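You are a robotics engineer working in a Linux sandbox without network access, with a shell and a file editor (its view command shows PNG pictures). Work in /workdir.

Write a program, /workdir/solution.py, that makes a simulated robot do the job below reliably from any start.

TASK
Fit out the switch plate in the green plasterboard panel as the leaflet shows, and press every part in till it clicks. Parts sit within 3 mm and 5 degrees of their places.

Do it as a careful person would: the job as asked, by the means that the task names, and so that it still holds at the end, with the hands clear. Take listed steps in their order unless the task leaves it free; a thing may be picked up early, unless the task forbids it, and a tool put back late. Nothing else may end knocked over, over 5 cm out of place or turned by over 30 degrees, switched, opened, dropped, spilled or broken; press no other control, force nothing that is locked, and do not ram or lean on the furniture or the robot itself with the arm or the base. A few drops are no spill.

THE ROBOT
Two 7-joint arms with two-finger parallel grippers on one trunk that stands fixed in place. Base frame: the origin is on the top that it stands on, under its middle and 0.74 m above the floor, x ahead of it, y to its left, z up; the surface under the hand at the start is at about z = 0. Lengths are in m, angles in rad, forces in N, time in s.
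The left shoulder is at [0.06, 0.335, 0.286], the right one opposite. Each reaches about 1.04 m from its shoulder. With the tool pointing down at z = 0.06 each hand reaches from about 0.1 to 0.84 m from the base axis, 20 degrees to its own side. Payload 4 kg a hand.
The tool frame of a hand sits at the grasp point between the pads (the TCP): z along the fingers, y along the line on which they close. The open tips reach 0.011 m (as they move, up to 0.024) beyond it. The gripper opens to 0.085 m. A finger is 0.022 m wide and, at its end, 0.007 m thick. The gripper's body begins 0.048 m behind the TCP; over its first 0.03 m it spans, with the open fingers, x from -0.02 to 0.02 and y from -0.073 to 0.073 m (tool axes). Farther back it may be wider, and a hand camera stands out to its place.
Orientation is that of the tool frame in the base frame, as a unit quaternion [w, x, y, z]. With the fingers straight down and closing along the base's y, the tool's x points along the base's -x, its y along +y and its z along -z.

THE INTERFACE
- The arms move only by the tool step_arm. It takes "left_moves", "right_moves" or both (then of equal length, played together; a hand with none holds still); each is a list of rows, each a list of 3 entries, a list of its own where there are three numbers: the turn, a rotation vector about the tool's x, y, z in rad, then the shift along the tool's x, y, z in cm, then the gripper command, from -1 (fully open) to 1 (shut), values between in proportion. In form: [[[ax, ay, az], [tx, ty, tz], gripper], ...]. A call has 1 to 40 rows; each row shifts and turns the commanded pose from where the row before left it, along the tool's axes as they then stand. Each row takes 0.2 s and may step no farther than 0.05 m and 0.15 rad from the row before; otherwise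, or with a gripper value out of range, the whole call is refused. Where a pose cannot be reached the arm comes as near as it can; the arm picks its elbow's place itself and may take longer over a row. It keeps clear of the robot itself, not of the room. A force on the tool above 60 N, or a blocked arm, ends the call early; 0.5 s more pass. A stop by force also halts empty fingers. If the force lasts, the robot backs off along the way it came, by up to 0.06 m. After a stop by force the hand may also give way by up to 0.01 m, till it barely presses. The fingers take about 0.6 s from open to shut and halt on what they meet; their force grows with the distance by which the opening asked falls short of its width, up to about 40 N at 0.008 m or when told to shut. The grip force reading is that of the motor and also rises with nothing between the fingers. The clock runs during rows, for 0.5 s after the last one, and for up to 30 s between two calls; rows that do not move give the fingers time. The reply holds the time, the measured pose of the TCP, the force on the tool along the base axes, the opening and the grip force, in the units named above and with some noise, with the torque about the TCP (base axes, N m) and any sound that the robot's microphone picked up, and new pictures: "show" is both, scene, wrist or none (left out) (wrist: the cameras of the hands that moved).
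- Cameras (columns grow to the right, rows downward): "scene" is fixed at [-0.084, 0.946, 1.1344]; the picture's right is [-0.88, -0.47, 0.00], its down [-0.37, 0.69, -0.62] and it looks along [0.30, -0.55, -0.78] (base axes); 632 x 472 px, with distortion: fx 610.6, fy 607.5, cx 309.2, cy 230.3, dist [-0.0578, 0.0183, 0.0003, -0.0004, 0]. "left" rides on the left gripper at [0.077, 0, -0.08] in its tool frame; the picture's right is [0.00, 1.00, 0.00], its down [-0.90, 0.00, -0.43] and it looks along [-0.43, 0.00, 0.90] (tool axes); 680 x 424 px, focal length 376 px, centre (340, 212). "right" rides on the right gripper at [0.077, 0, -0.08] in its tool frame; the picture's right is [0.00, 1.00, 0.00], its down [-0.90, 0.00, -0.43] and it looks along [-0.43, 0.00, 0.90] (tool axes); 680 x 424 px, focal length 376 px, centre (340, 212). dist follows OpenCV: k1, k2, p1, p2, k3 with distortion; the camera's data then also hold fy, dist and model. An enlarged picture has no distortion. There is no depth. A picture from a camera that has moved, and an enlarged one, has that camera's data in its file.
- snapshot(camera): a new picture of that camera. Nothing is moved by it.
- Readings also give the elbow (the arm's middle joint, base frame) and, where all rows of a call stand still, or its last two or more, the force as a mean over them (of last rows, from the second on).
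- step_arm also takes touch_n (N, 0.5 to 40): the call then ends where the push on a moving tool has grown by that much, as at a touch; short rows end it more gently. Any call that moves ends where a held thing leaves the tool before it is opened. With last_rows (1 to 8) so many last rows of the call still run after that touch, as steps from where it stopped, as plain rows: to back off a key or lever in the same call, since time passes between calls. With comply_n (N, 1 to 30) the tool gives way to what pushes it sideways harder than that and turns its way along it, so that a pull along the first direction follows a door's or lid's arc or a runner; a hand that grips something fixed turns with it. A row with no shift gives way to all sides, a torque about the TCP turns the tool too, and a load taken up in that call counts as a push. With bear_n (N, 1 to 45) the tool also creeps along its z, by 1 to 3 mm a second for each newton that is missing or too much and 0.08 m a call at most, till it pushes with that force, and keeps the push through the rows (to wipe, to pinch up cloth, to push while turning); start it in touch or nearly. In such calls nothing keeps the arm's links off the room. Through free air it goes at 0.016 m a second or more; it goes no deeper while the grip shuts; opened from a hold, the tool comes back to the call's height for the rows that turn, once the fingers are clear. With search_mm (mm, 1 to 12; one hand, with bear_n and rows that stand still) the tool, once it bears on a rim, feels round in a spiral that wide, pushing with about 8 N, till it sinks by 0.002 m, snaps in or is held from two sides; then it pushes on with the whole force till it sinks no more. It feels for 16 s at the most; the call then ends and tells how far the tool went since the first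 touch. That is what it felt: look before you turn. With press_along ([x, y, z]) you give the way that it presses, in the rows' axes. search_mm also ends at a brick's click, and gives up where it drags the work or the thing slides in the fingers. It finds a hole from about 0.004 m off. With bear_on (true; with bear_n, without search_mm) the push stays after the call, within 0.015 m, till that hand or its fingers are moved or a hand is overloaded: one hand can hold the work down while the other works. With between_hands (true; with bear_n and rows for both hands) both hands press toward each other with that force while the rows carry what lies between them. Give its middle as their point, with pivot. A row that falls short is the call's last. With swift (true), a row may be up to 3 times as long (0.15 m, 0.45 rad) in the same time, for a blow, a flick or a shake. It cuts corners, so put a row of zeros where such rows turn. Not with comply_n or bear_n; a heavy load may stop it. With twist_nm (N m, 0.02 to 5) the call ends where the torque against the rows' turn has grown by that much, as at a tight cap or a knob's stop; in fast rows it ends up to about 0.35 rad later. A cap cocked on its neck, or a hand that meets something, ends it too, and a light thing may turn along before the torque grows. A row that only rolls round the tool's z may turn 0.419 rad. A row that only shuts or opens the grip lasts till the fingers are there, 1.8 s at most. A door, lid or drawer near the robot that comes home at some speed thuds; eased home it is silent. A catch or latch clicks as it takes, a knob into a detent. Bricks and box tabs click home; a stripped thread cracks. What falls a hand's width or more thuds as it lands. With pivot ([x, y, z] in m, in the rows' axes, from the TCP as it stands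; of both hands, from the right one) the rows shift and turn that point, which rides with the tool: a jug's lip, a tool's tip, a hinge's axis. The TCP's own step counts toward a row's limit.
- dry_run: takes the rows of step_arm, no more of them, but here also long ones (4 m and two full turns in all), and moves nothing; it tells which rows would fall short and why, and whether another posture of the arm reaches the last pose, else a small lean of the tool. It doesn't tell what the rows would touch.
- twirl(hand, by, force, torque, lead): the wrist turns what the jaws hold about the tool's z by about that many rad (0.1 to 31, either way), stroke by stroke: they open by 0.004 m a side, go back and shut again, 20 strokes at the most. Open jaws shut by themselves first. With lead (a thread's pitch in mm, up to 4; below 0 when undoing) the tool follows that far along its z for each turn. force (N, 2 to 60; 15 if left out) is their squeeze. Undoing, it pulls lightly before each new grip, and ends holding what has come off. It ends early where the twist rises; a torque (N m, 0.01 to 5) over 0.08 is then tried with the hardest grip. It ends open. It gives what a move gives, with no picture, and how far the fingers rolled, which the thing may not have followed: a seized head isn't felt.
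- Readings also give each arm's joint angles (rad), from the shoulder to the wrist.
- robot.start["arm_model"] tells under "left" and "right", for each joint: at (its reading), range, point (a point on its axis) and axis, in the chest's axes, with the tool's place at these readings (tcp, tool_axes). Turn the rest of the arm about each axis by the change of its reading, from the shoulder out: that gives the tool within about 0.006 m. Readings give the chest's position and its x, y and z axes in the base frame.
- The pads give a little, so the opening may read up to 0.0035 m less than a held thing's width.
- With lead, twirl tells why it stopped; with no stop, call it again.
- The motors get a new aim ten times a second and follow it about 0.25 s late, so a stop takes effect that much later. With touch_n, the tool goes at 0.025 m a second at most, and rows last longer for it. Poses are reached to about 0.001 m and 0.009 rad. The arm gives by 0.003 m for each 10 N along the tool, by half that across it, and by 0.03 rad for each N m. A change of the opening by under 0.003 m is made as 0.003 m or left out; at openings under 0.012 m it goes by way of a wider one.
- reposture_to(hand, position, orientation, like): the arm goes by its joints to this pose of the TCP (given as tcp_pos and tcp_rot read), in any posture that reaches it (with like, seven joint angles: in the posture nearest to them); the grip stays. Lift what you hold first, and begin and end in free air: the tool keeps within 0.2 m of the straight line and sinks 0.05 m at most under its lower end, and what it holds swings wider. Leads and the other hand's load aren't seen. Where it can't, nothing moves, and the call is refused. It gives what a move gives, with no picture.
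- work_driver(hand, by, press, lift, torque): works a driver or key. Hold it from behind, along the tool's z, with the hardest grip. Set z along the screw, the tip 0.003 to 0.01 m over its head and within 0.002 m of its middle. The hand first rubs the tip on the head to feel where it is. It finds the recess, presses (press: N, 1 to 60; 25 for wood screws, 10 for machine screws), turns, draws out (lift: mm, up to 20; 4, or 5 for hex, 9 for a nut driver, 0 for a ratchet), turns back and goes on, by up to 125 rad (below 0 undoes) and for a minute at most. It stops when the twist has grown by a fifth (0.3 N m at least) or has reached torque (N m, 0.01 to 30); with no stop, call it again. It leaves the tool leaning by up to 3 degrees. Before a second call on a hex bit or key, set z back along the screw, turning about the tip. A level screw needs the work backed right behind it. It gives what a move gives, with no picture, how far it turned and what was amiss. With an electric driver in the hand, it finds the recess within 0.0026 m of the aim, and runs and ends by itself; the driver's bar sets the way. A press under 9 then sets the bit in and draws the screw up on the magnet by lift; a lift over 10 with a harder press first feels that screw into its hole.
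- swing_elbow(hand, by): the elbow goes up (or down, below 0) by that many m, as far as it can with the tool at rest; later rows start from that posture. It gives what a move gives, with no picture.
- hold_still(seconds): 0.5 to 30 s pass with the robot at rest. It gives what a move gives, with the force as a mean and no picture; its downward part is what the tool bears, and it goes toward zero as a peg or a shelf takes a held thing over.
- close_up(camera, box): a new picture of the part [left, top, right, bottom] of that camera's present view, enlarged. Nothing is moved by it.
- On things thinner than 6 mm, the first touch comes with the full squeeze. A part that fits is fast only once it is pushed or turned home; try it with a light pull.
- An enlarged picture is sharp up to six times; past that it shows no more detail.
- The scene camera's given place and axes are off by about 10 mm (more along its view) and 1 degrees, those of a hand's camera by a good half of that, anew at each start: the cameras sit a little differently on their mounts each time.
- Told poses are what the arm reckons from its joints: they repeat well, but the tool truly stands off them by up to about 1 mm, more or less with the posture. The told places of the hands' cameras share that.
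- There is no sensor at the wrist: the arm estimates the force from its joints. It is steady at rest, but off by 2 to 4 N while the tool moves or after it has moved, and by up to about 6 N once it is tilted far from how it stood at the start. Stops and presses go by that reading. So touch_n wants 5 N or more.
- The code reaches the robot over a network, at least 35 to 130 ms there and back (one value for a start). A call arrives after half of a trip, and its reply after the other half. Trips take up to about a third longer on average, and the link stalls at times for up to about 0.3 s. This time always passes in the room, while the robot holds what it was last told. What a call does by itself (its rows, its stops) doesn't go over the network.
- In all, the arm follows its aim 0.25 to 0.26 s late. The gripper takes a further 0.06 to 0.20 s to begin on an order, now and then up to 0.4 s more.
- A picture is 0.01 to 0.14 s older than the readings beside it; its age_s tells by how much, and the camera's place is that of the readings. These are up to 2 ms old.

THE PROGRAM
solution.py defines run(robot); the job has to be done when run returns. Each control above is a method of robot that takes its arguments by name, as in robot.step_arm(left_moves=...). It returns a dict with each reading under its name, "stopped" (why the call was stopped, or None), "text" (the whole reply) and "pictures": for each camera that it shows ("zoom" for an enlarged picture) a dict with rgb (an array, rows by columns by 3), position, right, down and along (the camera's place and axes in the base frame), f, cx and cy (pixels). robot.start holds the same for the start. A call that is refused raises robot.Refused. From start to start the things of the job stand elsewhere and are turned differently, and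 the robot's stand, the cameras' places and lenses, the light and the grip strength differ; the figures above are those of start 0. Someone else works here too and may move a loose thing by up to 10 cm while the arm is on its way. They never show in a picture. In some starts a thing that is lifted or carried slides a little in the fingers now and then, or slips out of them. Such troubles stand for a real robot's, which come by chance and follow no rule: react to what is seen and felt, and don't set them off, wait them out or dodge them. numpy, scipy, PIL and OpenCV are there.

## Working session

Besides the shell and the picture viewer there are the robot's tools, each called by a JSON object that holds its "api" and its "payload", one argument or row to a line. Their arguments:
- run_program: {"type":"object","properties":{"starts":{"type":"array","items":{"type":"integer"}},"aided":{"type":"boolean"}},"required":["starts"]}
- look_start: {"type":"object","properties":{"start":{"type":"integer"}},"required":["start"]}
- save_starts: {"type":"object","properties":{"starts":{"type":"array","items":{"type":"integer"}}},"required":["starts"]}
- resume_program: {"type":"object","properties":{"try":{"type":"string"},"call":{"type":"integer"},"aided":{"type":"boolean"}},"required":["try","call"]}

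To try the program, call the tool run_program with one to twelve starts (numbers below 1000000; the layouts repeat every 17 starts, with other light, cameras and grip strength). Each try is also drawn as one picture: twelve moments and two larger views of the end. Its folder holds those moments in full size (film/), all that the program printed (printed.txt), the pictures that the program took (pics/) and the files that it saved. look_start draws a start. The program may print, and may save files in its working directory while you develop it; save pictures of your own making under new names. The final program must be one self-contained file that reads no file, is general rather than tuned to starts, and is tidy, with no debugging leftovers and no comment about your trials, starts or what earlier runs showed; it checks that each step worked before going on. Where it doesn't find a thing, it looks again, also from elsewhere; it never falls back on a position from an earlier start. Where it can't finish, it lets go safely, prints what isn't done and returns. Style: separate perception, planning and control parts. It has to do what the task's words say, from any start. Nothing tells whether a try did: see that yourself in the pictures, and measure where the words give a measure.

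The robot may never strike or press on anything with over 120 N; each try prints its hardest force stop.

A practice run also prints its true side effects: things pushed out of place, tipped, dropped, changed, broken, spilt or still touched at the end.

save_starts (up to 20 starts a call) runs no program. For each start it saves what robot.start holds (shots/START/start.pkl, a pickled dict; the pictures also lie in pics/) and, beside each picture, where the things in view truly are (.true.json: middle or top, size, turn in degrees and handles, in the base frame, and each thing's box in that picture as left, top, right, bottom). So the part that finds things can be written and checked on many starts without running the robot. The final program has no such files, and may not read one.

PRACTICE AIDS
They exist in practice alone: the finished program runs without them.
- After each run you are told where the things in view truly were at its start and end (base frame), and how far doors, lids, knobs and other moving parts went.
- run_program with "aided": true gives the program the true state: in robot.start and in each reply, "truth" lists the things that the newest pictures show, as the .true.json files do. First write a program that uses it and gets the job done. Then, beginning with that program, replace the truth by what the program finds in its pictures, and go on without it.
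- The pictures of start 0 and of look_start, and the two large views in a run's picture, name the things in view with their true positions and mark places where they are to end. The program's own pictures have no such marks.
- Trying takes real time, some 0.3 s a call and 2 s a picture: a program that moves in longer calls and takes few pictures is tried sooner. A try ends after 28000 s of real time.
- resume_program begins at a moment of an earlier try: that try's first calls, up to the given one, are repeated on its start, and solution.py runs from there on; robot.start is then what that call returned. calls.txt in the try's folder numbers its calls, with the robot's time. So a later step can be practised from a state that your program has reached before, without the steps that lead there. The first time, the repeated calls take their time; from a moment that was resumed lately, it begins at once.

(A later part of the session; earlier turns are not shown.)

```bash
cd /workdir && cat src/c3_search.py src/d1_kinematics.py
```

```text
# ======================================================================================
# Perception: finding things
# ======================================================================================

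PALE = ("grey", "green")
PART_COLOURS = {"switch": ("red",), "data module": ("blue",), "dust stopper": ("orange",)}
WIDE = (10.0, 7.0, 5.0, 3.0, 2.0)


def colours_of(kind):
    return PART_COLOURS.get(kind, PALE)


def stripe_share(views, T):
    """How much of the place of the panel's stripe is red in the views."""
    along = np.linspace(-0.05, 0.05, 21)
    points, shown = apply(T, np.c_[along, np.full(21, -0.07), 0 * along]), []
    for view in views:
        pixels = view.project(points)
        columns, rows = np.int32(pixels[view.shows(pixels) & ~behind(view.fingers, points, view.origin)] + 0.5).T
        shown += list(colour_mask(view, "red")[rows, columns])
    return np.sum(shown) / (len(shown) + 3)


def find_panel(views, slack=ON_TABLE):
    """The pose of the panel's top, or None."""
    shape = SHAPES["panel"]
    T = match_footprint(overhead(views, ("green",), PANEL_TOP), shape, PANEL_TOP)
    T = fit(shape, T, [silhouette(view, "green") for view in views], WIDE, slack)
    T = max((T, T @ turn("z", np.pi)), key=lambda guess: stripe_share(views, guess))
    T = fit(shape, T, views, COARSE + FINE[:3], slack)
    return T if stripe_share(views, T) > 0.4 and edge_support(shape, T, views, width=1.0) > 0.55 else None


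def find_board(views, side, hiders):
    chart = overhead(views, ("wood",), BOARD_TOP, hiders) - 0.5 * overhead(views, ("table",), BOARD_TOP, hiders)
    chart = np.clip(chart + 0.5, 0, 1)
    across = side * cell_points(np.c_[np.zeros(MAP_SIZE[1]), np.arange(MAP_SIZE[1])], 0)[:, 1]
    chart[:, (across < 0) | (across > 0.56)] = 0
    T = match_footprint(chart, SHAPES["board"], BOARD_TOP)
    return fit(SHAPES["board"], T, views, (4.0, 3.0, 2.0, 1.0, 1.0), ON_TABLE)


def find_leaflet(views, hiders):
    chart = overhead(views, PALE, 0.0, hiders)
    chart[:int((0.45 - MAP_LOW[0]) / CELL)] = 0
    return match_footprint(chart, SHAPES["leaflet"], 0.0, np.linspace(-0.5, 0.5, 21))


def find_frame(kind, views, chart):
    """Score and pose of a frame, from the map of pale things."""
    shape = SHAPES[kind]
    guess = match_footprint(chart, shape, BOARD_TOP - shape.corners[:, 2].min())
    rough = fit(shape, guess, [silhouette(view, *PALE) for view in views], WIDE[2:] + (2.0, 2.0), (0.1, 0.1, 0.1, 0.02, 0.02, 0.01))
    poses = [fit(shape, rough @ turn("x", roll), views, COARSE + FINE) for roll in (0.0, -0.12, 0.12)]
    return max(((edge_support(shape, T, views), T) for T in poses), key=lambda entry: entry[0])


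def find_spots(chart, taken):
    """The middles of the blobs in a map that are as large as a small part and not on taken cells."""
    mask = cv2.morphologyEx(np.uint8((np.nan_to_num(chart) > 0.7) & ~taken), cv2.MORPH_OPEN, np.ones((4, 4)))
    _, _, stats, middles = cv2.connectedComponentsWithStats(mask)
    return [cell_points(middle[::-1], BOARD_TOP + 5 * MM) for middle, (_, _, width, length, area) in zip(middles, stats)
            if area * CELL ** 2 > 250e-6 and max(width, length) * CELL < 0.12]


def sample_orientations(count=300, spins=15):
    """Orientations spread evenly, given that every part looks the same after half a turn about its z."""
    k, spin = grid(np.arange(count), np.arange(spins) * np.pi / spins)
    return (turn("z", k * 2.399963) @ turn("y", np.arccos(1 - (2 * k + 1) / count)) @ turn("z", spin))[:, :3, :3]


ORIENTATIONS = sample_orientations()


def tangent_planes(view, point, colours, unknown):
    """Planes through the camera that touch the blob at a point: their outward normals and offsets."""
    scale = view.focal / view.depth(point)
    centre = view.project(point)
    columns, rows = np.meshgrid(*map(np.arange, view.image.shape[1::-1]))
    distance = np.hypot(columns - centre[0], rows - centre[1]) / scale
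    unsure = outline_mask(view, [*view.fingers.corners(), *unknown], int(1.5 * MM * scale) + 1) | (distance > 0.055)
    unsure[[0, -1]], unsure[:, [0, -1]] = True, True
    size = max(int(2.5 * MM * scale), 2)
    mask = cv2.morphologyEx(np.uint8(colour_mask(view, *colours) & ~unsure), cv2.MORPH_OPEN, np.ones((size | 1,) * 2))
    count, labels = cv2.connectedComponents(mask)
    nearness = np.bincount(labels.ravel(), np.exp(-(distance.ravel() / 0.015) ** 2), count)
    if count < 2 or nearness[1:].max() < (6 * MM * scale) ** 2:
        return np.zeros((0, 3)), np.zeros(0)
    blob = np.argwhere(labels == 1 + nearness[1:].argmax())[:, ::-1]
    hull = cv2.convexHull(blob)[:, 0]
    directions = unit(circle(2.0, corners=32))
    touching = hull[(hull @ directions.T).argmax(0)]
    sure = ~cv2.dilate(np.uint8(unsure), np.ones((size + 5,) * 2)).astype(bool)[touching[:, 1], touching[:, 0]]
    normals = unit(np.c_[directions, -dot(directions, touching - view.centre) / view.focal])[sure] @ view.camera[:3, :3].T
    return normals, normals @ view.origin


class Outline:
    """The planes that touch a blob in several views, and the heights between which its foot should be.

    Faces that look upward show their own colour for sure; the others may take on that of the wood."""

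    def __init__(self, planes, point, levels):
        normals, offsets = map(np.concatenate, zip(*planes))
        self.point, self.rest = point, 4
        self.normals = np.vstack([normals, [-UP] * self.rest])
        self.offsets = np.r_[offsets, [-np.mean(levels)] * self.rest] - self.normals @ point
        self.play = abs(levels[1] - levels[0]) / 2
        self.solver = np.linalg.inv(self.normals.T @ self.normals + 1e-3 * np.eye(3)) @ self.normals.T

    def _limits(self, shape, R):
        reach = np.float32(self.normals @ R) @ np.float32(shape.tips - shape.middle).T
        lit = (np.einsum("tfk,rk->rtf", shape.tip_faces, R[:, 2]) > 0.45).any(2)
        low, high = np.where(lit[:, None], reach, -1).max(2), reach.max(2)
        low[:, -self.rest:] = high[:, -self.rest:] - self.play
        high[:, -self.rest:] += self.play
        return low, high

    def placed(self, shape, R):
        """For each orientation, the least misfit and the place of the shape's middle that gives it."""
        low, high = self._limits(shape, R)
        shifts = (self.offsets - (low + high) / 2) @ self.solver.T
        for _ in range(6):
            room = self.offsets - shifts @ self.normals.T
            gaps = room - np.clip(room, low, high)
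            shifts += 1.5 * gaps @ self.solver.T
        return np.abs(gaps).mean(1), self.point + shifts

    def misfit(self, shape, T):
        room = self.offsets - self.normals @ (apply(T, shape.middle) - self.point)
        return np.abs(room - np.clip(room, *self._limits(shape, T[None, :3, :3]))).mean()

    def guesses(self, shape, count=12):
        """Misfits and poses that fill out the planes, in unlike orientations."""
        steps = np.c_[tuple(grid(*[(0, -1, 1)] * 3))]
        pool = ORIENTATIONS[::15] if shape.round else ORIENTATIONS
        pool, found = pool[np.argsort(self.placed(shape, pool)[0])], []
        while len(found) < count and len(pool):
            R = pool[0]
            for size in (0.07, 0.04, 0.02):
                near = R @ rot(size * steps)
                misfits, middles = self.placed(shape, near)
                R, misfit, middle = near[misfits.argmin()], misfits.min(), middles[misfits.argmin()]
            found.append((misfit, pose(R, middle - R @ shape.middle)))
            for used in (pool[0], R):
                spun = (np.abs(pool[:, :, 0] @ used[:, 0]) < 0.9) & (not shape.round)
                pool = pool[(pool[:, :, 2] @ used[:, 2] < 0.95) | spun]
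        return found


def evidence(shape, T, views, hiders=Boxes()):
    """The length, in mm, of the picture edges that a pose explains, less a share of the edges it lacks."""
    total = 0.0
    for view in views:
        matches = Matches(shape, T, view, 0.4, hiders)
        if matches.count:
            spots = (matches.pixels + matches.offset[:, None] * matches.normals) * np.median(matches.scale) / MM
            between = spots[:, None] - spots
            across = dot(between, matches.normals[:, None]) ** 2
            crowding = np.exp(-across / 0.1 - (dot(between, between) - across) / (2 * shape.spacing ** 2)).sum(1)
            worth = np.where(matches.tags == MARK, 3 * (matches.weight - 0.4), matches.weight - 0.25)
            total += (worth * 2.5 * shape.spacing / np.maximum(crowding, 2.5)).sum()
    return total / len(views)


def identify(kinds, point, views, unknown, hiders, levels=(0.0, BOARD_TOP)):
    """Kind and pose of the small part at a point, best first, as (evidence, kind, pose)."""
    planes = [tangent_planes(view, point, colours_of(kinds[0]), unknown) for view in views]
    if sum(len(offsets) >= 12 for _, offsets in planes) < 2:
        return []
    outline = Outline(planes, point, levels)
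    guesses = sorted(((misfit, kind, T) for kind in kinds for misfit, T in outline.guesses(SHAPES[kind])), key=lambda g: g[0])
    found = []
    for misfit, kind, T in guesses[:40]:
        if misfit < guesses[0][0] + 1.0 * MM or len(found) < 12:
            shape = SHAPES[kind]
            T = fit(shape, T, views, (2.0, 1.5, 1.0, 1.0, 0.7, 0.5, 0.4, 0.3), hiders=hiders)
            found.append((evidence(shape, T, views, hiders) - 15 * outline.misfit(shape, T) / MM, kind, T))
    return sorted(found, key=lambda entry: -entry[0])


# ======================================================================================
# Planning: reach, room and paths
# ======================================================================================

UPPER_ARM, FOREARM, WRIST_TO_TCP = 0.4208, 0.3145, 0.3095
ELBOW_RANGE, BEND_RANGE, ROLL_LIMIT = (0.3, 2.53), (0.15, 2.04), 3.05


def shoulder_of(side):
    return np.array([0.06, 0.335 * side, 0.286])


def angle_about(axis, a, b):
    return np.arctan2(dot(np.cross(a, b), axis), dot(a, b))


def posture(side, T):
    """The seven joint angles that hold the tool at T with the elbow up; side is 1 (left) or -1."""
    tool = T[..., :3, 2]
    reach = T[..., :3, 3] - WRIST_TO_TCP * tool - shoulder_of(side)
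    span = np.clip(np.linalg.norm(reach, axis=-1, keepdims=True), 0.11, UPPER_ARM + FOREARM - 1e-4)
    ahead = unit(reach)
    along = (UPPER_ARM ** 2 - FOREARM ** 2 + span ** 2) / (2 * span)
    elbow = along * ahead + np.sqrt(UPPER_ARM ** 2 - along ** 2) * unit(UP - ahead[..., 2:] * ahead)
    upper, fore = unit(elbow), unit(span * ahead - elbow)
    hinge, wrist_hinge = unit(np.cross(upper, fore)), unit(np.cross(fore, tool))
    azimuth = np.arctan2(reach[..., 1], reach[..., 0])
    return np.stack([
        -side * azimuth, np.arctan2(dot(upper, np.cross(hinge, UP)), upper[..., 2]), 0 * azimuth,
        np.arccos(np.clip(dot(upper, fore), -1, 1)), side * angle_about(fore, hinge, wrist_hinge),
        np.arccos(np.clip(dot(fore, tool), -1, 1)), side * angle_about(tool, wrist_hinge, -T[..., :3, 1])], -1)


def posture_margin(joints):
    """How far, roughly in rad, a posture keeps from the joint limits and from a stretched wrist."""
    swing, _, _, elbow, twist, bend, roll = np.moveaxis(joints, -1, 0)
    return np.min([2.0 - np.abs(swing), 2.5 * (ELBOW_RANGE[1] - elbow), elbow - ELBOW_RANGE[0], 2.3 - np.abs(twist),
                   bend - BEND_RANGE[0], BEND_RANGE[1] - bend, ROLL_LIMIT - np.abs(roll)], axis=0)


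def reach_margin(side, T):
    return posture_margin(posture(side, T))


def box_gaps(A, half_a, B, half_b):
    """Gap between pairs of boxes by separating axes; below 0 where they overlap."""
    axes_a, axes_b = np.swapaxes(A[:, :3, :3], 1, 2), np.swapaxes(B[:, :3, :3], 1, 2)
    crossed = np.cross(axes_a[:, :, None], axes_b[:, None]).reshape(-1, 9, 3)
    crossed = np.where(np.linalg.norm(crossed, axis=2, keepdims=True) < 1e-4, axes_a[:, :1], unit(crossed))
    axes = np.concatenate([axes_a, axes_b, crossed], 1)
    between = np.abs(axes @ (A - B)[:, :3, 3:])
    extent = np.abs(axes @ A[:, :3, :3]) @ half_a[..., None] + np.abs(axes @ B[:, :3, :3]) @ half_b[..., None]
    return (between - extent)[..., 0].max(1)


def clearance(body, poses, obstacles, enough=0.03):
    """The least gap between a set of boxes, put at each of the poses, and the obstacles."""
    result = np.full(len(poses), enough)
    if not len(poses) or not len(obstacles.poses):
        return result
    placed = poses[:, None] @ body.poses
    local = apply(inv(obstacles.poses), placed[..., :3, 3].reshape(-1, 3))
    outside = np.linalg.norm(np.maximum(np.abs(local) - obstacles.halves[:, None], 0), axis=2)
    near = outside.reshape(-1, *placed.shape[:2]) < np.linalg.norm(body.halves, axis=1) + enough
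    other, case, own = np.nonzero(near)
    for k in range(0, len(case), 20000):
        o, c, w = other[k:k + 20000], case[k:k + 20000], own[k:k + 20000]
        np.minimum.at(result, c, box_gaps(placed[c, w], body.halves[w], obstacles.poses[o], obstacles.halves[o]))
    return result


def swing_and_heading(T):
    """The tool's lean from straight down, as a level rotation vector, and its heading."""
    axis = np.cross(-UP, T[:3, 2])
    swing = unit(axis) * np.arctan2(np.linalg.norm(axis), -T[2, 2])
    return swing, yaw_of(pose(rot(-swing)) @ T)


def line_path(A, B, step=0.04, angle=0.13, laps=0):
    """Poses from A (left out) to B along a straight line; laps adds whole turns about the vertical."""
    (swing_a, heading_a), (swing_b, heading_b) = swing_and_heading(A), swing_and_heading(B)
    turned = wrap(heading_b - heading_a) + 2 * np.pi * laps
    count = max(1, int(np.ceil(max(np.linalg.norm(B[:3, 3] - A[:3, 3]) / step,
                                   np.hypot(turned, 1.4 * np.linalg.norm(swing_b - swing_a)) / angle))))
    s = np.arange(1, count + 1) / count
    path = pose(rot(swing_a + s[:, None] * (swing_b - swing_a))) @ turn("z", heading_a + s * turned) @ FINGERS_DOWN
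    path[:, :3, 3] = A[:3, 3] + s[:, None] * (B[:3, 3] - A[:3, 3])
    return path


def round_shoulder(side, path, least=0.262):
    """The path, pushed outward wherever the wrist would come too near the shoulder."""
    path = path.copy()
    reach = path[:, :3, 3] - WRIST_TO_TCP * path[:, :3, 2] - shoulder_of(side)
    wanted = np.sqrt(np.maximum(least ** 2 - reach[:, 2] ** 2, 0.2 ** 2))
    push = np.maximum(wanted - np.linalg.norm(reach[:, :2], axis=1), 0)
    push[-1] = 0
    path[:, :2, 3] += unit(reach[:, :2]) * push[:, None]
    return path


def refined(start, path):
    """The path with poses put in between, so that every step fits into one row."""
    return np.concatenate([line_path(A, B, 0.045, 0.14) for A, B in zip([start, *path[:-1]], path)])


def path_margin(side, path, roll):
    """The least reach margin along a path that begins with the last joint at roll."""
    joints = posture(side, path)
    joints[:, 6] = np.unwrap(np.r_[roll, joints[:, 6]])[1:]
    return posture_margin(joints).min()


def plan_path(side, start, roll, goal, body, obstacles, gap=0.015):
    """A path up, across and down, as low as the obstacles let it be; None if there is none."""
    ends = np.array([start, goal])
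    least_margin = min(0.08, reach_margin(side, ends).min() - 0.03)
    least_gap = min(gap, clearance(body, ends, obstacles).min() - 1.5 * MM)
    middle = shift(0.40, 0.22 * side, 0) @ turn("z", yaw_of(goal)) @ FINGERS_DOWN
    for via in ([], [middle]):
        for height in np.arange(min(start[2, 3], goal[2, 3]), 0.40, 0.02):
            stations = [raised(T, max(height - T[2, 3], 0)) for T in (start, *via, goal)]
            for laps in (0, -1, 1):
                across = [round_shoulder(side, line_path(A, B, laps=laps * (k == 0)))
                          for k, (A, B) in enumerate(zip(stations, stations[1:]))]
                legs = [line_path(start, stations[0]), *across, line_path(stations[-1], goal)]
                path = np.concatenate(legs)
                if path_margin(side, path, roll) < least_margin:
                    continue
                if (clearance(body, np.concatenate(across), obstacles).min() >= gap
                        and clearance(body, path, obstacles).min() >= least_gap):
                    moves = np.add(*apart(path, np.concatenate([[start], path[:-1]]))) > 1e-5
                    moves[-1] = True
                    return refined(start, path[moves])
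                break
    return None


def aimed(T, point, distance):
    """The tool poses, shifted so that the camera looks at the point from that distance."""
    cameras = T @ CAMERA_MOUNT
    return pose(p=point - distance * cameras[..., :3, 2] - cameras[..., :3, 3]) @ T


def plan_view(arm, point, distance, obstacles, seen_from=(), slant=0.0):
    """A tool pose whose camera sees the point, slanted from above, and not as in seen_from; or None."""
    heading, lean, roll = grid(np.arange(24) * np.pi / 12, np.arange(-0.3, 0.95, 0.15), (-0.5, -0.25, 0, 0.25, 0.5))
    poses = aimed(turn("z", heading) @ FINGERS_DOWN @ turn("y", lean) @ turn("x", roll), point, distance)
    sight = (poses @ CAMERA_MOUNT)[:, :3, 2]
    joints, current = posture(arm.side, poses), posture(arm.side, arm.aim)
    margin = posture_margin(joints)
    cost = (3 * np.abs(np.arccos(-sight[:, 2]) - slant) + 0.3 * np.abs(joints - current)[:, 3:].sum(1)
            + 0.5 * np.abs(roll) + 3 * np.maximum(0.4 - margin, 0))
    for earlier in seen_from:
        cost += 8 * np.maximum(0.65 - np.arccos(np.clip(sight @ unit(point - earlier), -1, 1)), 0)
    order = np.argsort(cost)
    order = order[margin[order] > 0.12][:300]
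    order = order[clearance(arm.body(), poses[order], obstacles) > 0.025]
    return poses[order[0]] if len(order) else None
```

```bash
cd /workdir && cat src/d2_grasps.py; cat build.py pv.py; ls runs | tail -5; ls runs/014*
```

```text
# ======================================================================================
# Planning: the scene, grasps and places to set a part down
# ======================================================================================

TABLE = Boxes.spanning(-200, 900, -800, 800, -50, 0)
ROBOT_FEET = Boxes.spanning((-70, 55, -55, 55, 0, 900), (14, 106, 289, 381, 0, 340), (14, 106, -381, -289, 0, 340))
UNKNOWN_THING = Boxes.spanning(-28, 28, -28, 28, -14, 45)
FRAME_HOLDS = {"support frame": Boxes.spanning(-12.8, 12.8, -45, 45, -9, 0),
               "front frame": Boxes.spanning(-45, 45, -40, 40, -13, 0)}


class Part:
    def __init__(self, kind, T):
        self.kind, self.shape, self.pose = kind, SHAPES[kind], T
        self.times_laid = 0

    def middle(self):
        return apply(self.pose, self.shape.middle)

    def boxes(self):
        return self.shape.boxes.at(self.pose)


class Scene:
    """Where everything was last seen, and how many of the leaflet's steps are done."""

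    def __init__(self):
        self.panel = self.leaflet = None
        self.boards, self.loose, self.unknown = [], [], []
        self.steps_done = 0

    def plate(self):
        return plate_shape(self.steps_done)

    def seat(self):
        return self.panel @ shift(*STEPS[self.steps_done][1])

    def ground(self):
        """The surfaces on which things lie."""
        return sum((SHAPES["board"].boxes.at(T) for T in self.boards), TABLE + SHAPES["panel"].boxes.at(self.panel))

    def things(self, without=None):
        """Everything else that a hand has to keep clear of."""
        plate = self.plate().boxes
        boxes = ROBOT_FEET + SHAPES["leaflet"].boxes.at(self.leaflet) + Boxes(plate.poses[1:], plate.halves[1:]).at(self.panel)
        boxes = sum((UNKNOWN_THING.at(shift(*point)) for point in self.unknown), boxes)
        return sum((part.boxes() for part in self.loose if part is not without), boxes)

    def obstacles(self, without=None):
        if self.panel is None or self.leaflet is None:
            return ROBOT_FEET + Boxes.spanning((0, 900, -800, 800, -50, 90), (570, 900, -330, 330, 0, 290))
        return self.ground() + self.things(without)


def symmetries(kind):
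    count = 12 if SHAPES[kind].round else 4 if kind == "dimmer cover" else 2
    return turn("z", np.arange(count) * 2 * np.pi / count)


class Grasps:
    """Ways to hold a part: tool poses in the part's frame, with widths, room to open, and costs."""

    def __init__(self, poses, widths, rooms, costs):
        self.poses, self.widths, self.rooms, self.costs = poses, widths, rooms, costs

    def __getitem__(self, index):
        return Grasps(self.poses[index], self.widths[index], self.rooms[index], self.costs[index])

    @property
    def openings(self):
        return np.minimum(self.widths + 2 * self.rooms, FULL_OPENING)


@functools.cache
def grasps_on(kind):
    """All grasps on two opposite faces of the part that give the pads enough to hold."""
    shape, found = SHAPES[kind], []
    holds = FRAME_HOLDS.get(kind, shape.boxes)
    for (box, half), across in itertools.product(zip(holds.poses, holds.halves), (0, 1)):
        width, along = 2 * half[across], half[1 - across]
        if not 0.012 < width < 0.082 or (shape.round and across == 0):
            continue
        angle, flip, side, depth = grid(np.radians(np.arange(-180, 180, 10)), (0, np.pi), np.arange(-6, 7, 3) * MM,
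                                        np.r_[-4.5:4:1.0, 4.5:13:2.0] * MM)
        tips = turn("z", (1 - across) * np.pi / 2) @ FINGERS_DOWN @ turn("y", angle) @ shift(side, 0, depth) @ turn("z", flip)
        face = np.zeros((121, 3))
        face[:, 1 - across], face[:, 2] = grid(np.linspace(-1, 1, 11) * min(along, 4 * MM if shape.round else 1) * 10 / 11,
                                               np.linspace(-1, 1, 11) * half[2] * 10 / 11)
        on_pad = apply(inv(tips), face)
        covered = np.clip((FINGER_WIDTH / 2 - np.abs(on_pad[..., 0])) / (2 * MM) + 0.5, 0, 1) * np.clip(0.5 - on_pad[..., 2] / MM, 0, 1)
        area = covered.mean(1) * np.ptp(face[:, 1 - across]) * np.ptp(face[:, 2]) * 1.21 / MM ** 2
        bite = (-on_pad[..., 2] * (covered > 0.5)).max(1) / MM
        poses = box @ tips @ shift(z=-tip_reach(width))
        free = clearance(hand_boxes(width + 1.2 * MM), poses, shape.boxes, 2 * MM) > 0.5 * MM
        off_middle = np.abs(apply(inv(poses), shape.middle)[:, 0]) / MM
        costs = 3 * np.maximum(1 - area / 50, 0) + 1.5 * np.maximum(1 - area / 130, 0) + 1.5 * np.maximum(1 - bite / 9, 0) + 0.03 * off_middle + 0.02 * np.abs(side) / MM
        costs += 0.5 * (width < 2 * holds.halves[:, across].max() - MM and not shape.round)
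        good = free & (area > 22) & (bite > 3.2)
        for room, extra in ((5 * MM, 0.0), (2.5 * MM, 0.5)):
            found.append((poses[good], np.full(good.sum(), width), np.full(good.sum(), room), costs[good] + extra))
    return Grasps(*map(np.concatenate, zip(*found)))


def lean_of(T):
    return np.pi - tilt_of(T)


def posture_costs(side, tools):
    """What speaks against each tool pose for the arm; infinite where it is out of reach."""
    margin = np.minimum(reach_margin(side, tools), reach_margin(side, raised(tools @ shift(z=-0.04), 0.02)) + 0.03)
    costs = 4 * np.maximum(0.35 - margin, 0) + 1.2 * lean_of(tools) ** 2
    return np.where((margin > 0.08) & (lean_of(tools) < 1.2), costs, np.inf)


def room_costs(tools, grasps, ground, things, wanted=6 * MM):
    """What speaks against each tool pose for want of room; infinite where the hand would touch something."""
    costs = np.full(len(tools), np.inf)
    sizes = np.c_[grasps.widths, grasps.openings]
    for size in np.unique(sizes, axis=0):
        hand, index = hand_boxes(*size), np.flatnonzero((sizes == size).all(1))
        floor = clearance(hand, tools[index], ground, 2 * MM)
        index, floor = index[floor > 0.8 * MM], floor[floor > 0.8 * MM]
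        gap = np.minimum(*(clearance(hand, T, things, wanted) for T in (tools[index], tools[index] @ shift(z=-0.02))))
        body = clearance(HAND_BODY, tools[index], ground + things, 0.015)
        cost = 2 * (1 - gap / wanted) ** 2 + 0.8 * (1 - floor / (2 * MM)) + 2 * (1 - body / 0.015)
        costs[index] = np.where((gap > 0.15 * wanted) & (body > 4 * MM), cost, np.inf)
    return costs


def best_copies(side, T, kind, grasps, ground, things, wanted=6 * MM):
    """For each grasp, its least cost on a part at T, and the look-alike pose of the part that gives it."""
    copies = T @ symmetries(kind)
    which, copy_index = grid(np.arange(len(grasps.costs)), np.arange(len(copies)))
    tools = copies[copy_index] @ grasps.poses[which]
    costs = posture_costs(side, tools) + 0.1 * np.abs(posture(side, tools)[:, 6])
    near = np.isfinite(costs)
    costs[near] += room_costs(tools[near], grasps[which[near]], ground, things, wanted)
    costs = costs.reshape(-1, len(copies))
    return costs.min(1), copies[costs.argmin(1)]


class Transfer:
    """One pick and place: the part's pose when taken, the grasp, and the part's pose when put down."""

    def __init__(self, cost, side, source, grasp, goal):
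        self.cost, self.side, self.source, self.grasp, self.goal = cost, side, source, grasp, goal


def seat_costs(scene, side):
    """The grasps that let an arm put the next part on its seat, with their costs and seat poses."""
    kind = STEPS[scene.steps_done][0]
    grasps = grasps_on(kind)
    grasps = grasps[(lean_of(grasps.poses) < 0.4) & (grasps.rooms < 3 * MM)]
    short = 3.0 * MM if kind in SUNK_MODULES else 0.0
    parts_off = copy.copy(scene)
    parts_off.loose = [part for part in scene.loose if part.middle()[2] < PANEL_TOP]
    costs, goals = best_copies(side, raised(scene.seat(), short), kind, grasps, scene.ground() if kind != "support frame" else TABLE,
                               parts_off.things(), 2.5 * MM)
    good = np.isfinite(costs)
    return grasps[good], (costs + 6 * lean_of(grasps.poses))[good], raised(goals[good], -short)


def plan_fitting(scene, part, side):
    """The best transfer of a part straight onto its seat by one arm, or None."""
    grasps, costs, goals = seat_costs(scene, side)
    plans = []
    for room, extra in ((5 * MM, 0.0), (2.5 * MM, 0.5)) if len(costs) else ():
        grasps = Grasps(grasps.poses, grasps.widths, np.full(len(costs), room), grasps.costs)
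        picks, sources = best_copies(side, part.pose, part.kind, grasps, scene.ground(), scene.things(part))
        total = costs + picks + grasps.costs + extra
        k = total.argmin()
        plans.append(Transfer(total[k], side, sources[k], grasps[k], goals[k]))
    return min((plan for plan in plans if np.isfinite(plan.cost)), key=lambda plan: plan.cost, default=None)


def free_spots(scene, part, sides, count=10):
    """Level places with room for the part, which the arms reach with ease; the nearest first."""
    x, y = grid(np.arange(0.16, 0.62, 0.015), np.arange(-0.50, 0.51, 0.015))
    spots, radius = shift(x, y, 0 * x), np.hypot(*part.shape.corners.T[:2]).max() if part.kind in FRAMES else part.shape.radius
    level = np.ones(len(x), bool)
    for board in scene.boards:
        outside = (np.abs(apply(inv(board), spots[:, :3, 3])[:, :2]) - [0.16, 0.12]).max(1)
        spots[outside < 0, 2, 3] = BOARD_TOP
        level &= (outside < -min(radius, 0.05)) | (outside > min(radius, 0.05) + 0.01)
    size = min(radius, 0.05) / MM
    room = clearance(Boxes.spanning(-size, size, -size, size, 2, 60), spots, scene.things(part) + SHAPES["panel"].boxes.at(scene.panel), 0.05)
    ease = np.min([reach_margin(side, raised(spots, 0.05) @ turn("z", np.arctan2(y - 0.335 * side, x - 0.06)) @ FINGERS_DOWN)
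                   for side in sides], axis=0)
    costs = 2 * np.linalg.norm(spots[:, :3, 3] - part.middle(), axis=1) + 30 * (0.05 - room) + 4 * np.maximum(0.5 - ease, 0)
    costs[~level | (room < 0.012) | (ease < 0.2)] = np.inf
    chosen = []
    while len(chosen) < count and np.isfinite(costs.min()):
        k = costs.argmin()
        chosen.append((costs[k], spots[k]))
        costs[np.hypot(x - x[k], y - y[k]) < 0.05] = np.inf
    return chosen


def resting_pose(shape, tilt):
    """The part tipped about its y, with its middle over the origin and its foot at z = 0."""
    T = turn("y", tilt)
    return shift(*-apply(T, shape.middle)[:2], -apply(T, shape.corners)[:, 2].min()) @ T


def raising_costs(scene, part, side, goals):
    """What speaks against taking the part aslant, to stand it up, from each of these poses on its side."""
    up = goals[0, 2, :3]
    slant = shift(*part.shape.middle) @ turn("y", np.sign(up[0]) * np.pi / 4) @ FINGERS_DOWN @ shift(z=-0.025)
    tools = np.stack([goals @ slant, goals @ slant @ turn("z", np.pi)])
    costs = posture_costs(side, tools)
    near = np.isfinite(costs)
    costs[near] += 200 * (0.015 - clearance(hand_boxes(0.06), tools[near], scene.things(part) + scene.plate().boxes.at(scene.panel), 0.015))
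    return costs.min(0)


def plan_setting_down(scene, part, side, fitting_side, tilt):
    """The best transfer that leaves a part in a free place, upright (tilt 0) or on its side; or None."""
    rest, grasps, spots = resting_pose(part.shape, tilt), grasps_on(part.kind), free_spots(scene, part, {side, fitting_side})
    grasps = grasps[lean_of(rest @ grasps.poses) < 1.2]
    grasps = grasps[np.isfinite(room_costs(rest @ grasps.poses, grasps, TABLE, Boxes()))]
    if not spots or not len(grasps.costs):
        return None
    ground, things = scene.ground(), scene.things(part)
    spot_costs, places = map(np.array, zip(*spots))
    goals = (places[:, None] @ turn("z", np.arange(24) * np.pi / 12) @ rest).reshape(-1, 4, 4)
    goal_costs = np.repeat(spot_costs, 24) + (raising_costs(scene, part, fitting_side, goals) if tilt else 0)
    goal_costs[clearance(part.shape.boxes, raised(goals, MM), ground + things, MM) < 0.5 * MM] = np.inf

    picks, sources = best_copies(side, part.pose, part.kind, grasps, ground, things)
    picks += grasps.costs
    order = np.argsort(picks + 1.2 * lean_of(rest @ grasps.poses) ** 2)
    _, first = np.unique(np.round(grasps.poses[order, :3, :3], 2).reshape(-1, 9) + 0.0, axis=0, return_index=True)
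    which, goal = grid(order[np.sort(first)][:24], np.arange(len(goals)))
    tools = goals[goal] @ grasps.poses[which]
    wrist_travel = np.abs(posture(side, tools) - posture(side, sources[which] @ grasps.poses[which]))[:, 4:].sum(1)
    costs = picks[which] + goal_costs[goal] + posture_costs(side, tools) + 0.15 * wrist_travel
    best = np.argsort(costs)[:1500]
    total = costs[best] + room_costs(tools[best], grasps[which[best]], ground, things)
    k = best[total.argmin()]
    return Transfer(total.min(), side, sources[which[k]], grasps[which[k]], goals[goal[k]]) if np.isfinite(total.min()) else None


def plan_next_move(scene, part):
    """The transfer that brings a part onto its seat, or best nearer to it; and whether it ends on the seat."""
    own = 1 if part.middle()[1] > 0 else -1
    handicap = {own: 0.0, -own: 1.5}
    options, fitting = [], {}
    for side in handicap:
        grasps, costs, _ = seat_costs(scene, side)
        fitting[side] = np.min(costs + grasps.costs, initial=np.inf) + handicap[side]
        if plan := plan_fitting(scene, part, side):
            options.append((plan.cost + handicap[side], True, plan))
    fitter = min(fitting, key=fitting.get)
    detour = 4.0 - (abs(tilt_of(part.pose) - np.pi / 2) < 0.5) + 4 * part.times_laid
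    for tilt, further in ((0.0, 0.7), (np.pi / 2, detour), (-np.pi / 2, detour)):
        for side in handicap:
            least = fitting[fitter] + further + handicap[side]
            if (not tilt or tilt_of(part.pose) > 0.7) and all(cost > least + 1 for cost, _, _ in options):
                if plan := plan_setting_down(scene, part, side, fitter, tilt):
                    options.append((least + plan.cost, False, plan))
    _, seats, plan = min(options, key=lambda option: option[0], default=(0, False, None))
    return plan, seats
import sys,glob,os
# build.py OUT [dev] [extra files...]
out=sys.argv[1]; rest=sys.argv[2:]
parts=sorted(f for f in glob.glob('/workdir/src/*.py') if not f.endswith('dev.py'))
text=''.join(open(f).read() for f in parts)
if 'dev' in rest:
    text+=open('/workdir/src/dev.py').read(); rest.remove('dev')
for f in rest: text+='\n'+open(f).read()
open(out,'w').write(text)
import sys,os,glob; from dv import *
# pv.py cols scale run:n,n,... ; overlay if there is one, r-prefix for raw
ims=[]
for a in sys.argv[3:]:
    run,ns=a.split(':'); run=sorted(glob.glob(f'/workdir/runs/*start{run}'))[-1] if not os.path.isdir(run) else run
    for n in ns.split(','):
        raw=n.startswith('r'); n=int(n.lstrip('r')); f=f'{run}/o{n:03d}.jpg'; d=loadp(f'{run}/p{n:03d}.pkl')
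        im=cv2.imread(f) if os.path.exists(f) and not raw else bgr(d)
        cv2.putText(im,f"{run.split('start')[1]}:{n} {d['tag']}",(5,22),0,0.7,(0,255,255),2); ims.append(im)
mont(ims,'/workdir/v/a.jpg',int(sys.argv[1]),float(sys.argv[2]))
014_start18
014_start19
014_start21
014_start27
014_start33
runs/014_start17:
calls.txt
film
film.png
log.txt
p001.pkl
p002.pkl
p003.pkl
p004.pkl
p005.pkl
p006.pkl
p007.pkl
p008.pkl
p009.pkl
p010.pkl
p011.pkl
p012.pkl
p013.pkl
p014.pkl
p015.pkl
p016.pkl
p017.pkl
p018.pkl
p019.pkl
p020.pkl
p021.pkl
p022.pkl
p023.pkl
p024.pkl
p025.pkl
p026.pkl
p027.pkl
p028.pkl
p029.pkl
p030.pkl
p031.pkl
p032.pkl
p033.pkl
p034.pkl
p035.pkl
p036.pkl
p037.pkl
p038.pkl
p039.pkl
p040.pkl
p041.pkl
p042.pkl
p043.pkl
p044.pkl
p045.pkl
p046.pkl
p047.pkl
p048.pkl
p049.pkl
p050.pkl
p051.pkl
p052.pkl
p053.pkl
p054.pkl
p055.pkl
p056.pkl
p057.pkl
p058.pkl
p059.pkl
p060.pkl
p061.pkl
p062.pkl
p063.pkl
p064.pkl
p065.pkl
p066.pkl
p067.pkl
p068.pkl
p069.pkl
p070.pkl
p071.pkl
p072.pkl
p073.pkl
p074.pkl
p075.pkl
p076.pkl
p077.pkl
p078.pkl
p079.pkl
p080.pkl
p081.pkl
p082.pkl
p083.pkl
p084.pkl
p085.pkl
p086.pkl
p087.pkl
p088.pkl
p089.pkl
p090.pkl
p091.pkl
p092.pkl
p093.pkl
p094.pkl
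p095.pkl
p096.pkl
p097.pkl
p098.pkl
p099.pkl
p100.pkl
p101.pkl
p102.pkl
p103.pkl
p104.pkl
p105.pkl
p106.pkl
p107.pkl
p108.pkl
p109.pkl
p110.pkl
p111.pkl
p112.pkl
p113.pkl
p114.pkl
p115.pkl
p116.pkl
p117.pkl
pics
printed.txt
solution.py

runs/014_start18:
calls.txt
film
film.png
log.txt
p001.pkl
p002.pkl
p003.pkl
p004.pkl
p005.pkl
p006.pkl
p007.pkl
p008.pkl
p009.pkl
p010.pkl
p011.pkl
p012.pkl
p013.pkl
p014.pkl
p015.pkl
p016.pkl
p017.pkl
p018.pkl
p019.pkl
p020.pkl
p021.pkl
p022.pkl
p023.pkl
p024.pkl
p025.pkl
p026.pkl
p027.pkl
p028.pkl
p029.pkl
p030.pkl
p031.pkl
p032.pkl
p033.pkl
p034.pkl
p035.pkl
p036.pkl
p037.pkl
p038.pkl
p039.pkl
p040.pkl
p041.pkl
p042.pkl
p043.pkl
p044.pkl
p045.pkl
p046.pkl
p047.pkl
p048.pkl
p049.pkl
p050.pkl
p051.pkl
p052.pkl
p053.pkl
p054.pkl
p055.pkl
p056.pkl
p057.pkl
p058.pkl
p059.pkl
p060.pkl
p061.pkl
p062.pkl
p063.pkl
p064.pkl
p065.pkl
p066.pkl
p067.pkl
p068.pkl
p069.pkl
p070.pkl
p071.pkl
p072.pkl
p073.pkl
p074.pkl
p075.pkl
p076.pkl
p077.pkl
p078.pkl
p079.pkl
p080.pkl
p081.pkl
p082.pkl
p083.pkl
p084.pkl
p085.pkl
p086.pkl
p087.pkl
p088.pkl
p089.pkl
p090.pkl
p091.pkl
p092.pkl
p093.pkl
p094.pkl
p095.pkl
p096.pkl
p097.pkl
p098.pkl
p099.pkl
p100.pkl
p101.pkl
p102.pkl
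p103.pkl
p104.pkl
p105.pkl
p106.pkl
p107.pkl
p108.pkl
p109.pkl
p110.pkl
p111.pkl
p112.pkl
p113.pkl
p114.pkl
p115.pkl
p116.pkl
p117.pkl
p118.pkl
p119.pkl
p120.pkl
p121.pkl
p122.pkl
p123.pkl
p124.pkl
p125.pkl
p126.pkl
p127.pkl
p128.pkl
p129.pkl
p130.pkl
p131.pkl
p132.pkl
p133.pkl
p134.pkl
p135.pkl
p136.pkl
p137.pkl
p138.pkl
p139.pkl
p140.pkl
p141.pkl
p142.pkl
p143.pkl
p144.pkl
p145.pkl
p146.pkl
p147.pkl
p148.pkl
p149.pkl
p150.pkl
p151.pkl
p152.pkl
p153.pkl
p154.pkl
p155.pkl
p156.pkl
p157.pkl
p158.pkl
p159.pkl
p160.pkl
p161.pkl
p162.pkl
p163.pkl
p164.pkl
p165.pkl
p166.pkl
p167.pkl
p168.pkl
p169.pkl
p170.pkl
p171.pkl
p172.pkl
p173.pkl
p174.pkl
p175.pkl
p176.pkl
p177.pkl
p178.pkl
p179.pkl
p180.pkl
p181.pkl
p182.pkl
p183.pkl
p184.pkl
p185.pkl
p186.pkl
p187.pkl
p188.pkl
p189.pkl
p190.pkl
p191.pkl
p192.pkl
p193.pkl
p194.pkl
p195.pkl
p196.pkl
p197.pkl
p198.pkl
p199.pkl
p200.pkl
p201.pkl
p202.pkl
p203.pkl
p204.pkl
p205.pkl
p206.pkl
p207.pkl
p208.pkl
p209.pkl
p210.pkl
p211.pkl
p212.pkl
p213.pkl
p214.pkl
p215.pkl
p216.pkl
p217.pkl
p218.pkl
p219.pkl
p220.pkl
p221.pkl
p222.pkl
p223.pkl
p224.pkl
p225.pkl
p226.pkl
p227.pkl
p228.pkl
p229.pkl
p230.pkl
p231.pkl
p232.pkl
p233.pkl
pics
printed.txt
solution.py

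runs/014_start19:
calls.txt
film
film.png
log.txt
p001.pkl
p002.pkl
p003.pkl
p004.pkl
p005.pkl
p006.pkl
p007.pkl
p008.pkl
p009.pkl
p010.pkl
p011.pkl
p012.pkl
p013.pkl
p014.pkl
p015.pkl
p016.pkl
p017.pkl
p018.pkl
p019.pkl
p020.pkl
p021.pkl
p022.pkl
p023.pkl
p024.pkl
p025.pkl
p026.pkl
p027.pkl
p028.pkl
p029.pkl
p030.pkl
p031.pkl
p032.pkl
p033.pkl
p034.pkl
p035.pkl
p036.pkl
p037.pkl
p038.pkl
p039.pkl
p040.pkl
p041.pkl
p042.pkl
p043.pkl
p044.pkl
p045.pkl
p046.pkl
p047.pkl
p048.pkl
p049.pkl
p050.pkl
p051.pkl
p052.pkl
p053.pkl
p054.pkl
p055.pkl
p056.pkl
p057.pkl
p058.pkl
p059.pkl
p060.pkl
p061.pkl
p062.pkl
p063.pkl
p064.pkl
p065.pkl
p066.pkl
p067.pkl
p068.pkl
p069.pkl
p070.pkl
pics
printed.txt
solution.py

runs/014_start21:
calls.txt
film
film.png
log.txt
p001.pkl
p002.pkl
p003.pkl
p004.pkl
p005.pkl
p006.pkl
p007.pkl
p008.pkl
p009.pkl
p010.pkl
p011.pkl
p012.pkl
p013.pkl
p014.pkl
p015.pkl
p016.pkl
p017.pkl
p018.pkl
p019.pkl
p020.pkl
p021.pkl
p022.pkl
p023.pkl
p024.pkl
p025.pkl
p026.pkl
p027.pkl
p028.pkl
p029.pkl
p030.pkl
p031.pkl
p032.pkl
p033.pkl
p034.pkl
p035.pkl
p036.pkl
p037.pkl
p038.pkl
p039.pkl
p040.pkl
p041.pkl
p042.pkl
p043.pkl
p044.pkl
p045.pkl
p046.pkl
p047.pkl
p048.pkl
p049.pkl
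p050.pkl
p051.pkl
p052.pkl
p053.pkl
p054.pkl
p055.pkl
p056.pkl
p057.pkl
p058.pkl
p059.pkl
p060.pkl
p061.pkl
p062.pkl
p063.pkl
p064.pkl
p065.pkl
p066.pkl
p067.pkl
p068.pkl
p069.pkl
p070.pkl
p071.pkl
p072.pkl
p073.pkl
p074.pkl
p075.pkl
p076.pkl
p077.pkl
p078.pkl
p079.pkl
p080.pkl
p081.pkl
p082.pkl
p083.pkl
p084.pkl
p085.pkl
p086.pkl
p087.pkl
p088.pkl
p089.pkl
p090.pkl
p091.pkl
p092.pkl
p093.pkl
p094.pkl
p095.pkl
p096.pkl
p097.pkl
p098.pkl
p099.pkl
p100.pkl
p101.pkl
p102.pkl
p103.pkl
p104.pkl
p105.pkl
p106.pkl
p107.pkl
p108.pkl
p109.pkl
p110.pkl
p111.pkl
p112.pkl
p113.pkl
p114.pkl
p115.pkl
p116.pkl
p117.pkl
p118.pkl
p119.pkl
p120.pkl
p121.pkl
p122.pkl
p123.pkl
p124.pkl
p125.pkl
p126.pkl
p127.pkl
p128.pkl
p129.pkl
p130.pkl
p131.pkl
p132.pkl
p133.pkl
p134.pkl
p135.pkl
p136.pkl
p137.pkl
p138.pkl
p139.pkl
p140.pkl
p141.pkl
p142.pkl
p143.pkl
p144.pkl
p145.pkl
p146.pkl
p147.pkl
p148.pkl
p149.pkl
p150.pkl
p151.pkl
p152.pkl
p153.pkl
p154.pkl
p155.pkl
p156.pkl
p157.pkl
p158.pkl
p159.pkl
p160.pkl
p161.pkl
p162.pkl
p163.pkl
p164.pkl
p165.pkl
p166.pkl
p167.pkl
p168.pkl
p169.pkl
p170.pkl
p171.pkl
p172.pkl
p173.pkl
p174.pkl
p175.pkl
p176.pkl
p177.pkl
p178.pkl
p179.pkl
p180.pkl
p181.pkl
p182.pkl
p183.pkl
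p184.pkl
p185.pkl
p186.pkl
p187.pkl
p188.pkl
p189.pkl
p190.pkl
p191.pkl
p192.pkl
p193.pkl
p194.pkl
p195.pkl
p196.pkl
p197.pkl
p198.pkl
p199.pkl
p200.pkl
p201.pkl
p202.pkl
p203.pkl
p204.pkl
p205.pkl
p206.pkl
p207.pkl
p208.pkl
p209.pkl
p210.pkl
p211.pkl
p212.pkl
p213.pkl
p214.pkl
p215.pkl
p216.pkl
p217.pkl
p218.pkl
p219.pkl
p220.pkl
p221.pkl
p222.pkl
p223.pkl
p224.pkl
p225.pkl
p226.pkl
p227.pkl
p228.pkl
p229.pkl
p230.pkl
p231.pkl
p232.pkl
p233.pkl
p234.pkl
p235.pkl
p236.pkl
p237.pkl
p238.pkl
p239.pkl
p240.pkl
p241.pkl
p242.pkl
p243.pkl
p244.pkl
p245.pkl
p246.pkl
p247.pkl
p248.pkl
p249.pkl
p250.pkl
p251.pkl
p252.pkl
p253.pkl
p254.pkl
p255.pkl
p256.pkl
p257.pkl
pics
printed.txt
solution.py

runs/014_start27:
calls.txt
film
film.png
log.txt
p001.pkl
p002.pkl
p003.pkl
p004.pkl
p005.pkl
p006.pkl
p007.pkl
p008.pkl
p009.pkl
p010.pkl
p011.pkl
p012.pkl
p013.pkl
p014.pkl
p015.pkl
p016.pkl
p017.pkl
p018.pkl
p019.pkl
p020.pkl
p021.pkl
p022.pkl
p023.pkl
p024.pkl
p025.pkl
p026.pkl
p027.pkl
p028.pkl
p029.pkl
p030.pkl
p031.pkl
p032.pkl
p033.pkl
p034.pkl
p035.pkl
p036.pkl
p037.pkl
p038.pkl
p039.pkl
p040.pkl
p041.pkl
p042.pkl
p043.pkl
p044.pkl
p045.pkl
p046.pkl
p047.pkl
p048.pkl
p049.pkl
p050.pkl
p051.pkl
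p052.pkl
p053.pkl
p054.pkl
p055.pkl
p056.pkl
p057.pkl
p058.pkl
p059.pkl
p060.pkl
p061.pkl
p062.pkl
p063.pkl
p064.pkl
p065.pkl
p066.pkl
p067.pkl
p068.pkl
p069.pkl
p070.pkl
p071.pkl
p072.pkl
p073.pkl
p074.pkl
p075.pkl
p076.pkl
p077.pkl
p078.pkl
p079.pkl
p080.pkl
p081.pkl
p082.pkl
p083.pkl
p084.pkl
p085.pkl
p086.pkl
p087.pkl
p088.pkl
p089.pkl
p090.pkl
p091.pkl
p092.pkl
p093.pkl
p094.pkl
p095.pkl
p096.pkl
p097.pkl
p098.pkl
p099.pkl
p100.pkl
p101.pkl
p102.pkl
p103.pkl
p104.pkl
p105.pkl
p106.pkl
p107.pkl
p108.pkl
p109.pkl
p110.pkl
p111.pkl
p112.pkl
p113.pkl
p114.pkl
p115.pkl
p116.pkl
p117.pkl
p118.pkl
p119.pkl
p120.pkl
p121.pkl
p122.pkl
p123.pkl
p124.pkl
p125.pkl
p126.pkl
p127.pkl
p128.pkl
p129.pkl
p130.pkl
p131.pkl
p132.pkl
p133.pkl
p134.pkl
p135.pkl
p136.pkl
p137.pkl
p138.pkl
p139.pkl
p140.pkl
p141.pkl
p142.pkl
p143.pkl
p144.pkl
p145.pkl
p146.pkl
p147.pkl
p148.pkl
p149.pkl
p150.pkl
p151.pkl
p152.pkl
p153.pkl
p154.pkl
p155.pkl
p156.pkl
p157.pkl
p158.pkl
p159.pkl
p160.pkl
p161.pkl
p162.pkl
p163.pkl
p164.pkl
p165.pkl
p166.pkl
p167.pkl
p168.pkl
p169.pkl
p170.pkl
p171.pkl
p172.pkl
p173.pkl
p174.pkl
p175.pkl
p176.pkl
p177.pkl
p178.pkl
p179.pkl
p180.pkl
p181.pkl
p182.pkl
p183.pkl
p184.pkl
p185.pkl
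p186.pkl
p187.pkl
p188.pkl
p189.pkl
p190.pkl
p191.pkl
p192.pkl
p193.pkl
p194.pkl
p195.pkl
p196.pkl
p197.pkl
p198.pkl
p199.pkl
p200.pkl
p201.pkl
p202.pkl
p203.pkl
p204.pkl
p205.pkl
p206.pkl
p207.pkl
p208.pkl
p209.pkl
p210.pkl
p211.pkl
p212.pkl
p213.pkl
p214.pkl
p215.pkl
p216.pkl
p217.pkl
p218.pkl
p219.pkl
p220.pkl
p221.pkl
p222.pkl
p223.pkl
p224.pkl
p225.pkl
p226.pkl
p227.pkl
p228.pkl
p229.pkl
p230.pkl
p231.pkl
p232.pkl
p233.pkl
p234.pkl
p235.pkl
p236.pkl
p237.pkl
p238.pkl
p239.pkl
p240.pkl
p241.pkl
p242.pkl
p243.pkl
p244.pkl
p245.pkl
p246.pkl
p247.pkl
p248.pkl
p249.pkl
p250.pkl
p251.pkl
p252.pkl
p253.pkl
p254.pkl
p255.pkl
p256.pkl
p257.pkl
p258.pkl
p259.pkl
p260.pkl
p261.pkl
p262.pkl
p263.pkl
p264.pkl
p265.pkl
p266.pkl
p267.pkl
p268.pkl
p269.pkl
p270.pkl
p271.pkl
p272.pkl
p273.pkl
p274.pkl
p275.pkl
pics
printed.txt
solution.py

runs/014_start33:
calls.txt
film
film.png
log.txt
p001.pkl
p002.pkl
p003.pkl
p004.pkl
p005.pkl
p006.pkl
p007.pkl
p008.pkl
p009.pkl
p010.pkl
p011.pkl
p012.pkl
p013.pkl
p014.pkl
p015.pkl
p016.pkl
p017.pkl
p018.pkl
p019.pkl
p020.pkl
p021.pkl
p022.pkl
p023.pkl
p024.pkl
p025.pkl
p026.pkl
p027.pkl
p028.pkl
p029.pkl
p030.pkl
p031.pkl
p032.pkl
p033.pkl
p034.pkl
p035.pkl
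p036.pkl
p037.pkl
p038.pkl
p039.pkl
p040.pkl
p041.pkl
p042.pkl
p043.pkl
p044.pkl
p045.pkl
p046.pkl
p047.pkl
p048.pkl
p049.pkl
p050.pkl
p051.pkl
p052.pkl
p053.pkl
p054.pkl
p055.pkl
p056.pkl
p057.pkl
p058.pkl
p059.pkl
p060.pkl
p061.pkl
p062.pkl
p063.pkl
p064.pkl
p065.pkl
p066.pkl
p067.pkl
p068.pkl
p069.pkl
p070.pkl
p071.pkl
p072.pkl
p073.pkl
p074.pkl
p075.pkl
p076.pkl
p077.pkl
p078.pkl
p079.pkl
p080.pkl
p081.pkl
p082.pkl
p083.pkl
p084.pkl
p085.pkl
p086.pkl
p087.pkl
p088.pkl
p089.pkl
p090.pkl
p091.pkl
p092.pkl
p093.pkl
p094.pkl
p095.pkl
p096.pkl
p097.pkl
p098.pkl
p099.pkl
p100.pkl
p101.pkl
p102.pkl
p103.pkl
p104.pkl
p105.pkl
p106.pkl
p107.pkl
p108.pkl
p109.pkl
p110.pkl
p111.pkl
p112.pkl
p113.pkl
p114.pkl
p115.pkl
p116.pkl
p117.pkl
p118.pkl
p119.pkl
p120.pkl
p121.pkl
p122.pkl
p123.pkl
p124.pkl
p125.pkl
p126.pkl
p127.pkl
p128.pkl
p129.pkl
p130.pkl
p131.pkl
p132.pkl
p133.pkl
p134.pkl
p135.pkl
p136.pkl
p137.pkl
p138.pkl
p139.pkl
p140.pkl
p141.pkl
p142.pkl
p143.pkl
p144.pkl
p145.pkl
p146.pkl
p147.pkl
p148.pkl
p149.pkl
p150.pkl
p151.pkl
p152.pkl
p153.pkl
p154.pkl
p155.pkl
p156.pkl
p157.pkl
p158.pkl
p159.pkl
p160.pkl
p161.pkl
p162.pkl
p163.pkl
p164.pkl
p165.pkl
p166.pkl
p167.pkl
p168.pkl
p169.pkl
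p170.pkl
p171.pkl
p172.pkl
p173.pkl
p174.pkl
p175.pkl
p176.pkl
p177.pkl
p178.pkl
p179.pkl
p180.pkl
p181.pkl
p182.pkl
p183.pkl
p184.pkl
p185.pkl
p186.pkl
p187.pkl
p188.pkl
p189.pkl
p190.pkl
p191.pkl
p192.pkl
p193.pkl
p194.pkl
p195.pkl
p196.pkl
p197.pkl
p198.pkl
p199.pkl
p200.pkl
p201.pkl
p202.pkl
p203.pkl
p204.pkl
p205.pkl
p206.pkl
p207.pkl
p208.pkl
p209.pkl
p210.pkl
p211.pkl
p212.pkl
p213.pkl
p214.pkl
p215.pkl
p216.pkl
p217.pkl
p218.pkl
p219.pkl
p220.pkl
p221.pkl
p222.pkl
p223.pkl
p224.pkl
p225.pkl
p226.pkl
p227.pkl
p228.pkl
p229.pkl
p230.pkl
p231.pkl
p232.pkl
p233.pkl
p234.pkl
p235.pkl
p236.pkl
p237.pkl
p238.pkl
p239.pkl
p240.pkl
p241.pkl
p242.pkl
p243.pkl
p244.pkl
p245.pkl
p246.pkl
p247.pkl
p248.pkl
p249.pkl
p250.pkl
p251.pkl
p252.pkl
p253.pkl
p254.pkl
p255.pkl
p256.pkl
p257.pkl
p258.pkl
p259.pkl
p260.pkl
p261.pkl
p262.pkl
p263.pkl
p264.pkl
p265.pkl
p266.pkl
p267.pkl
p268.pkl
p269.pkl
p270.pkl
p271.pkl
p272.pkl
p273.pkl
p274.pkl
p275.pkl
pics
printed.txt
solution.py
```

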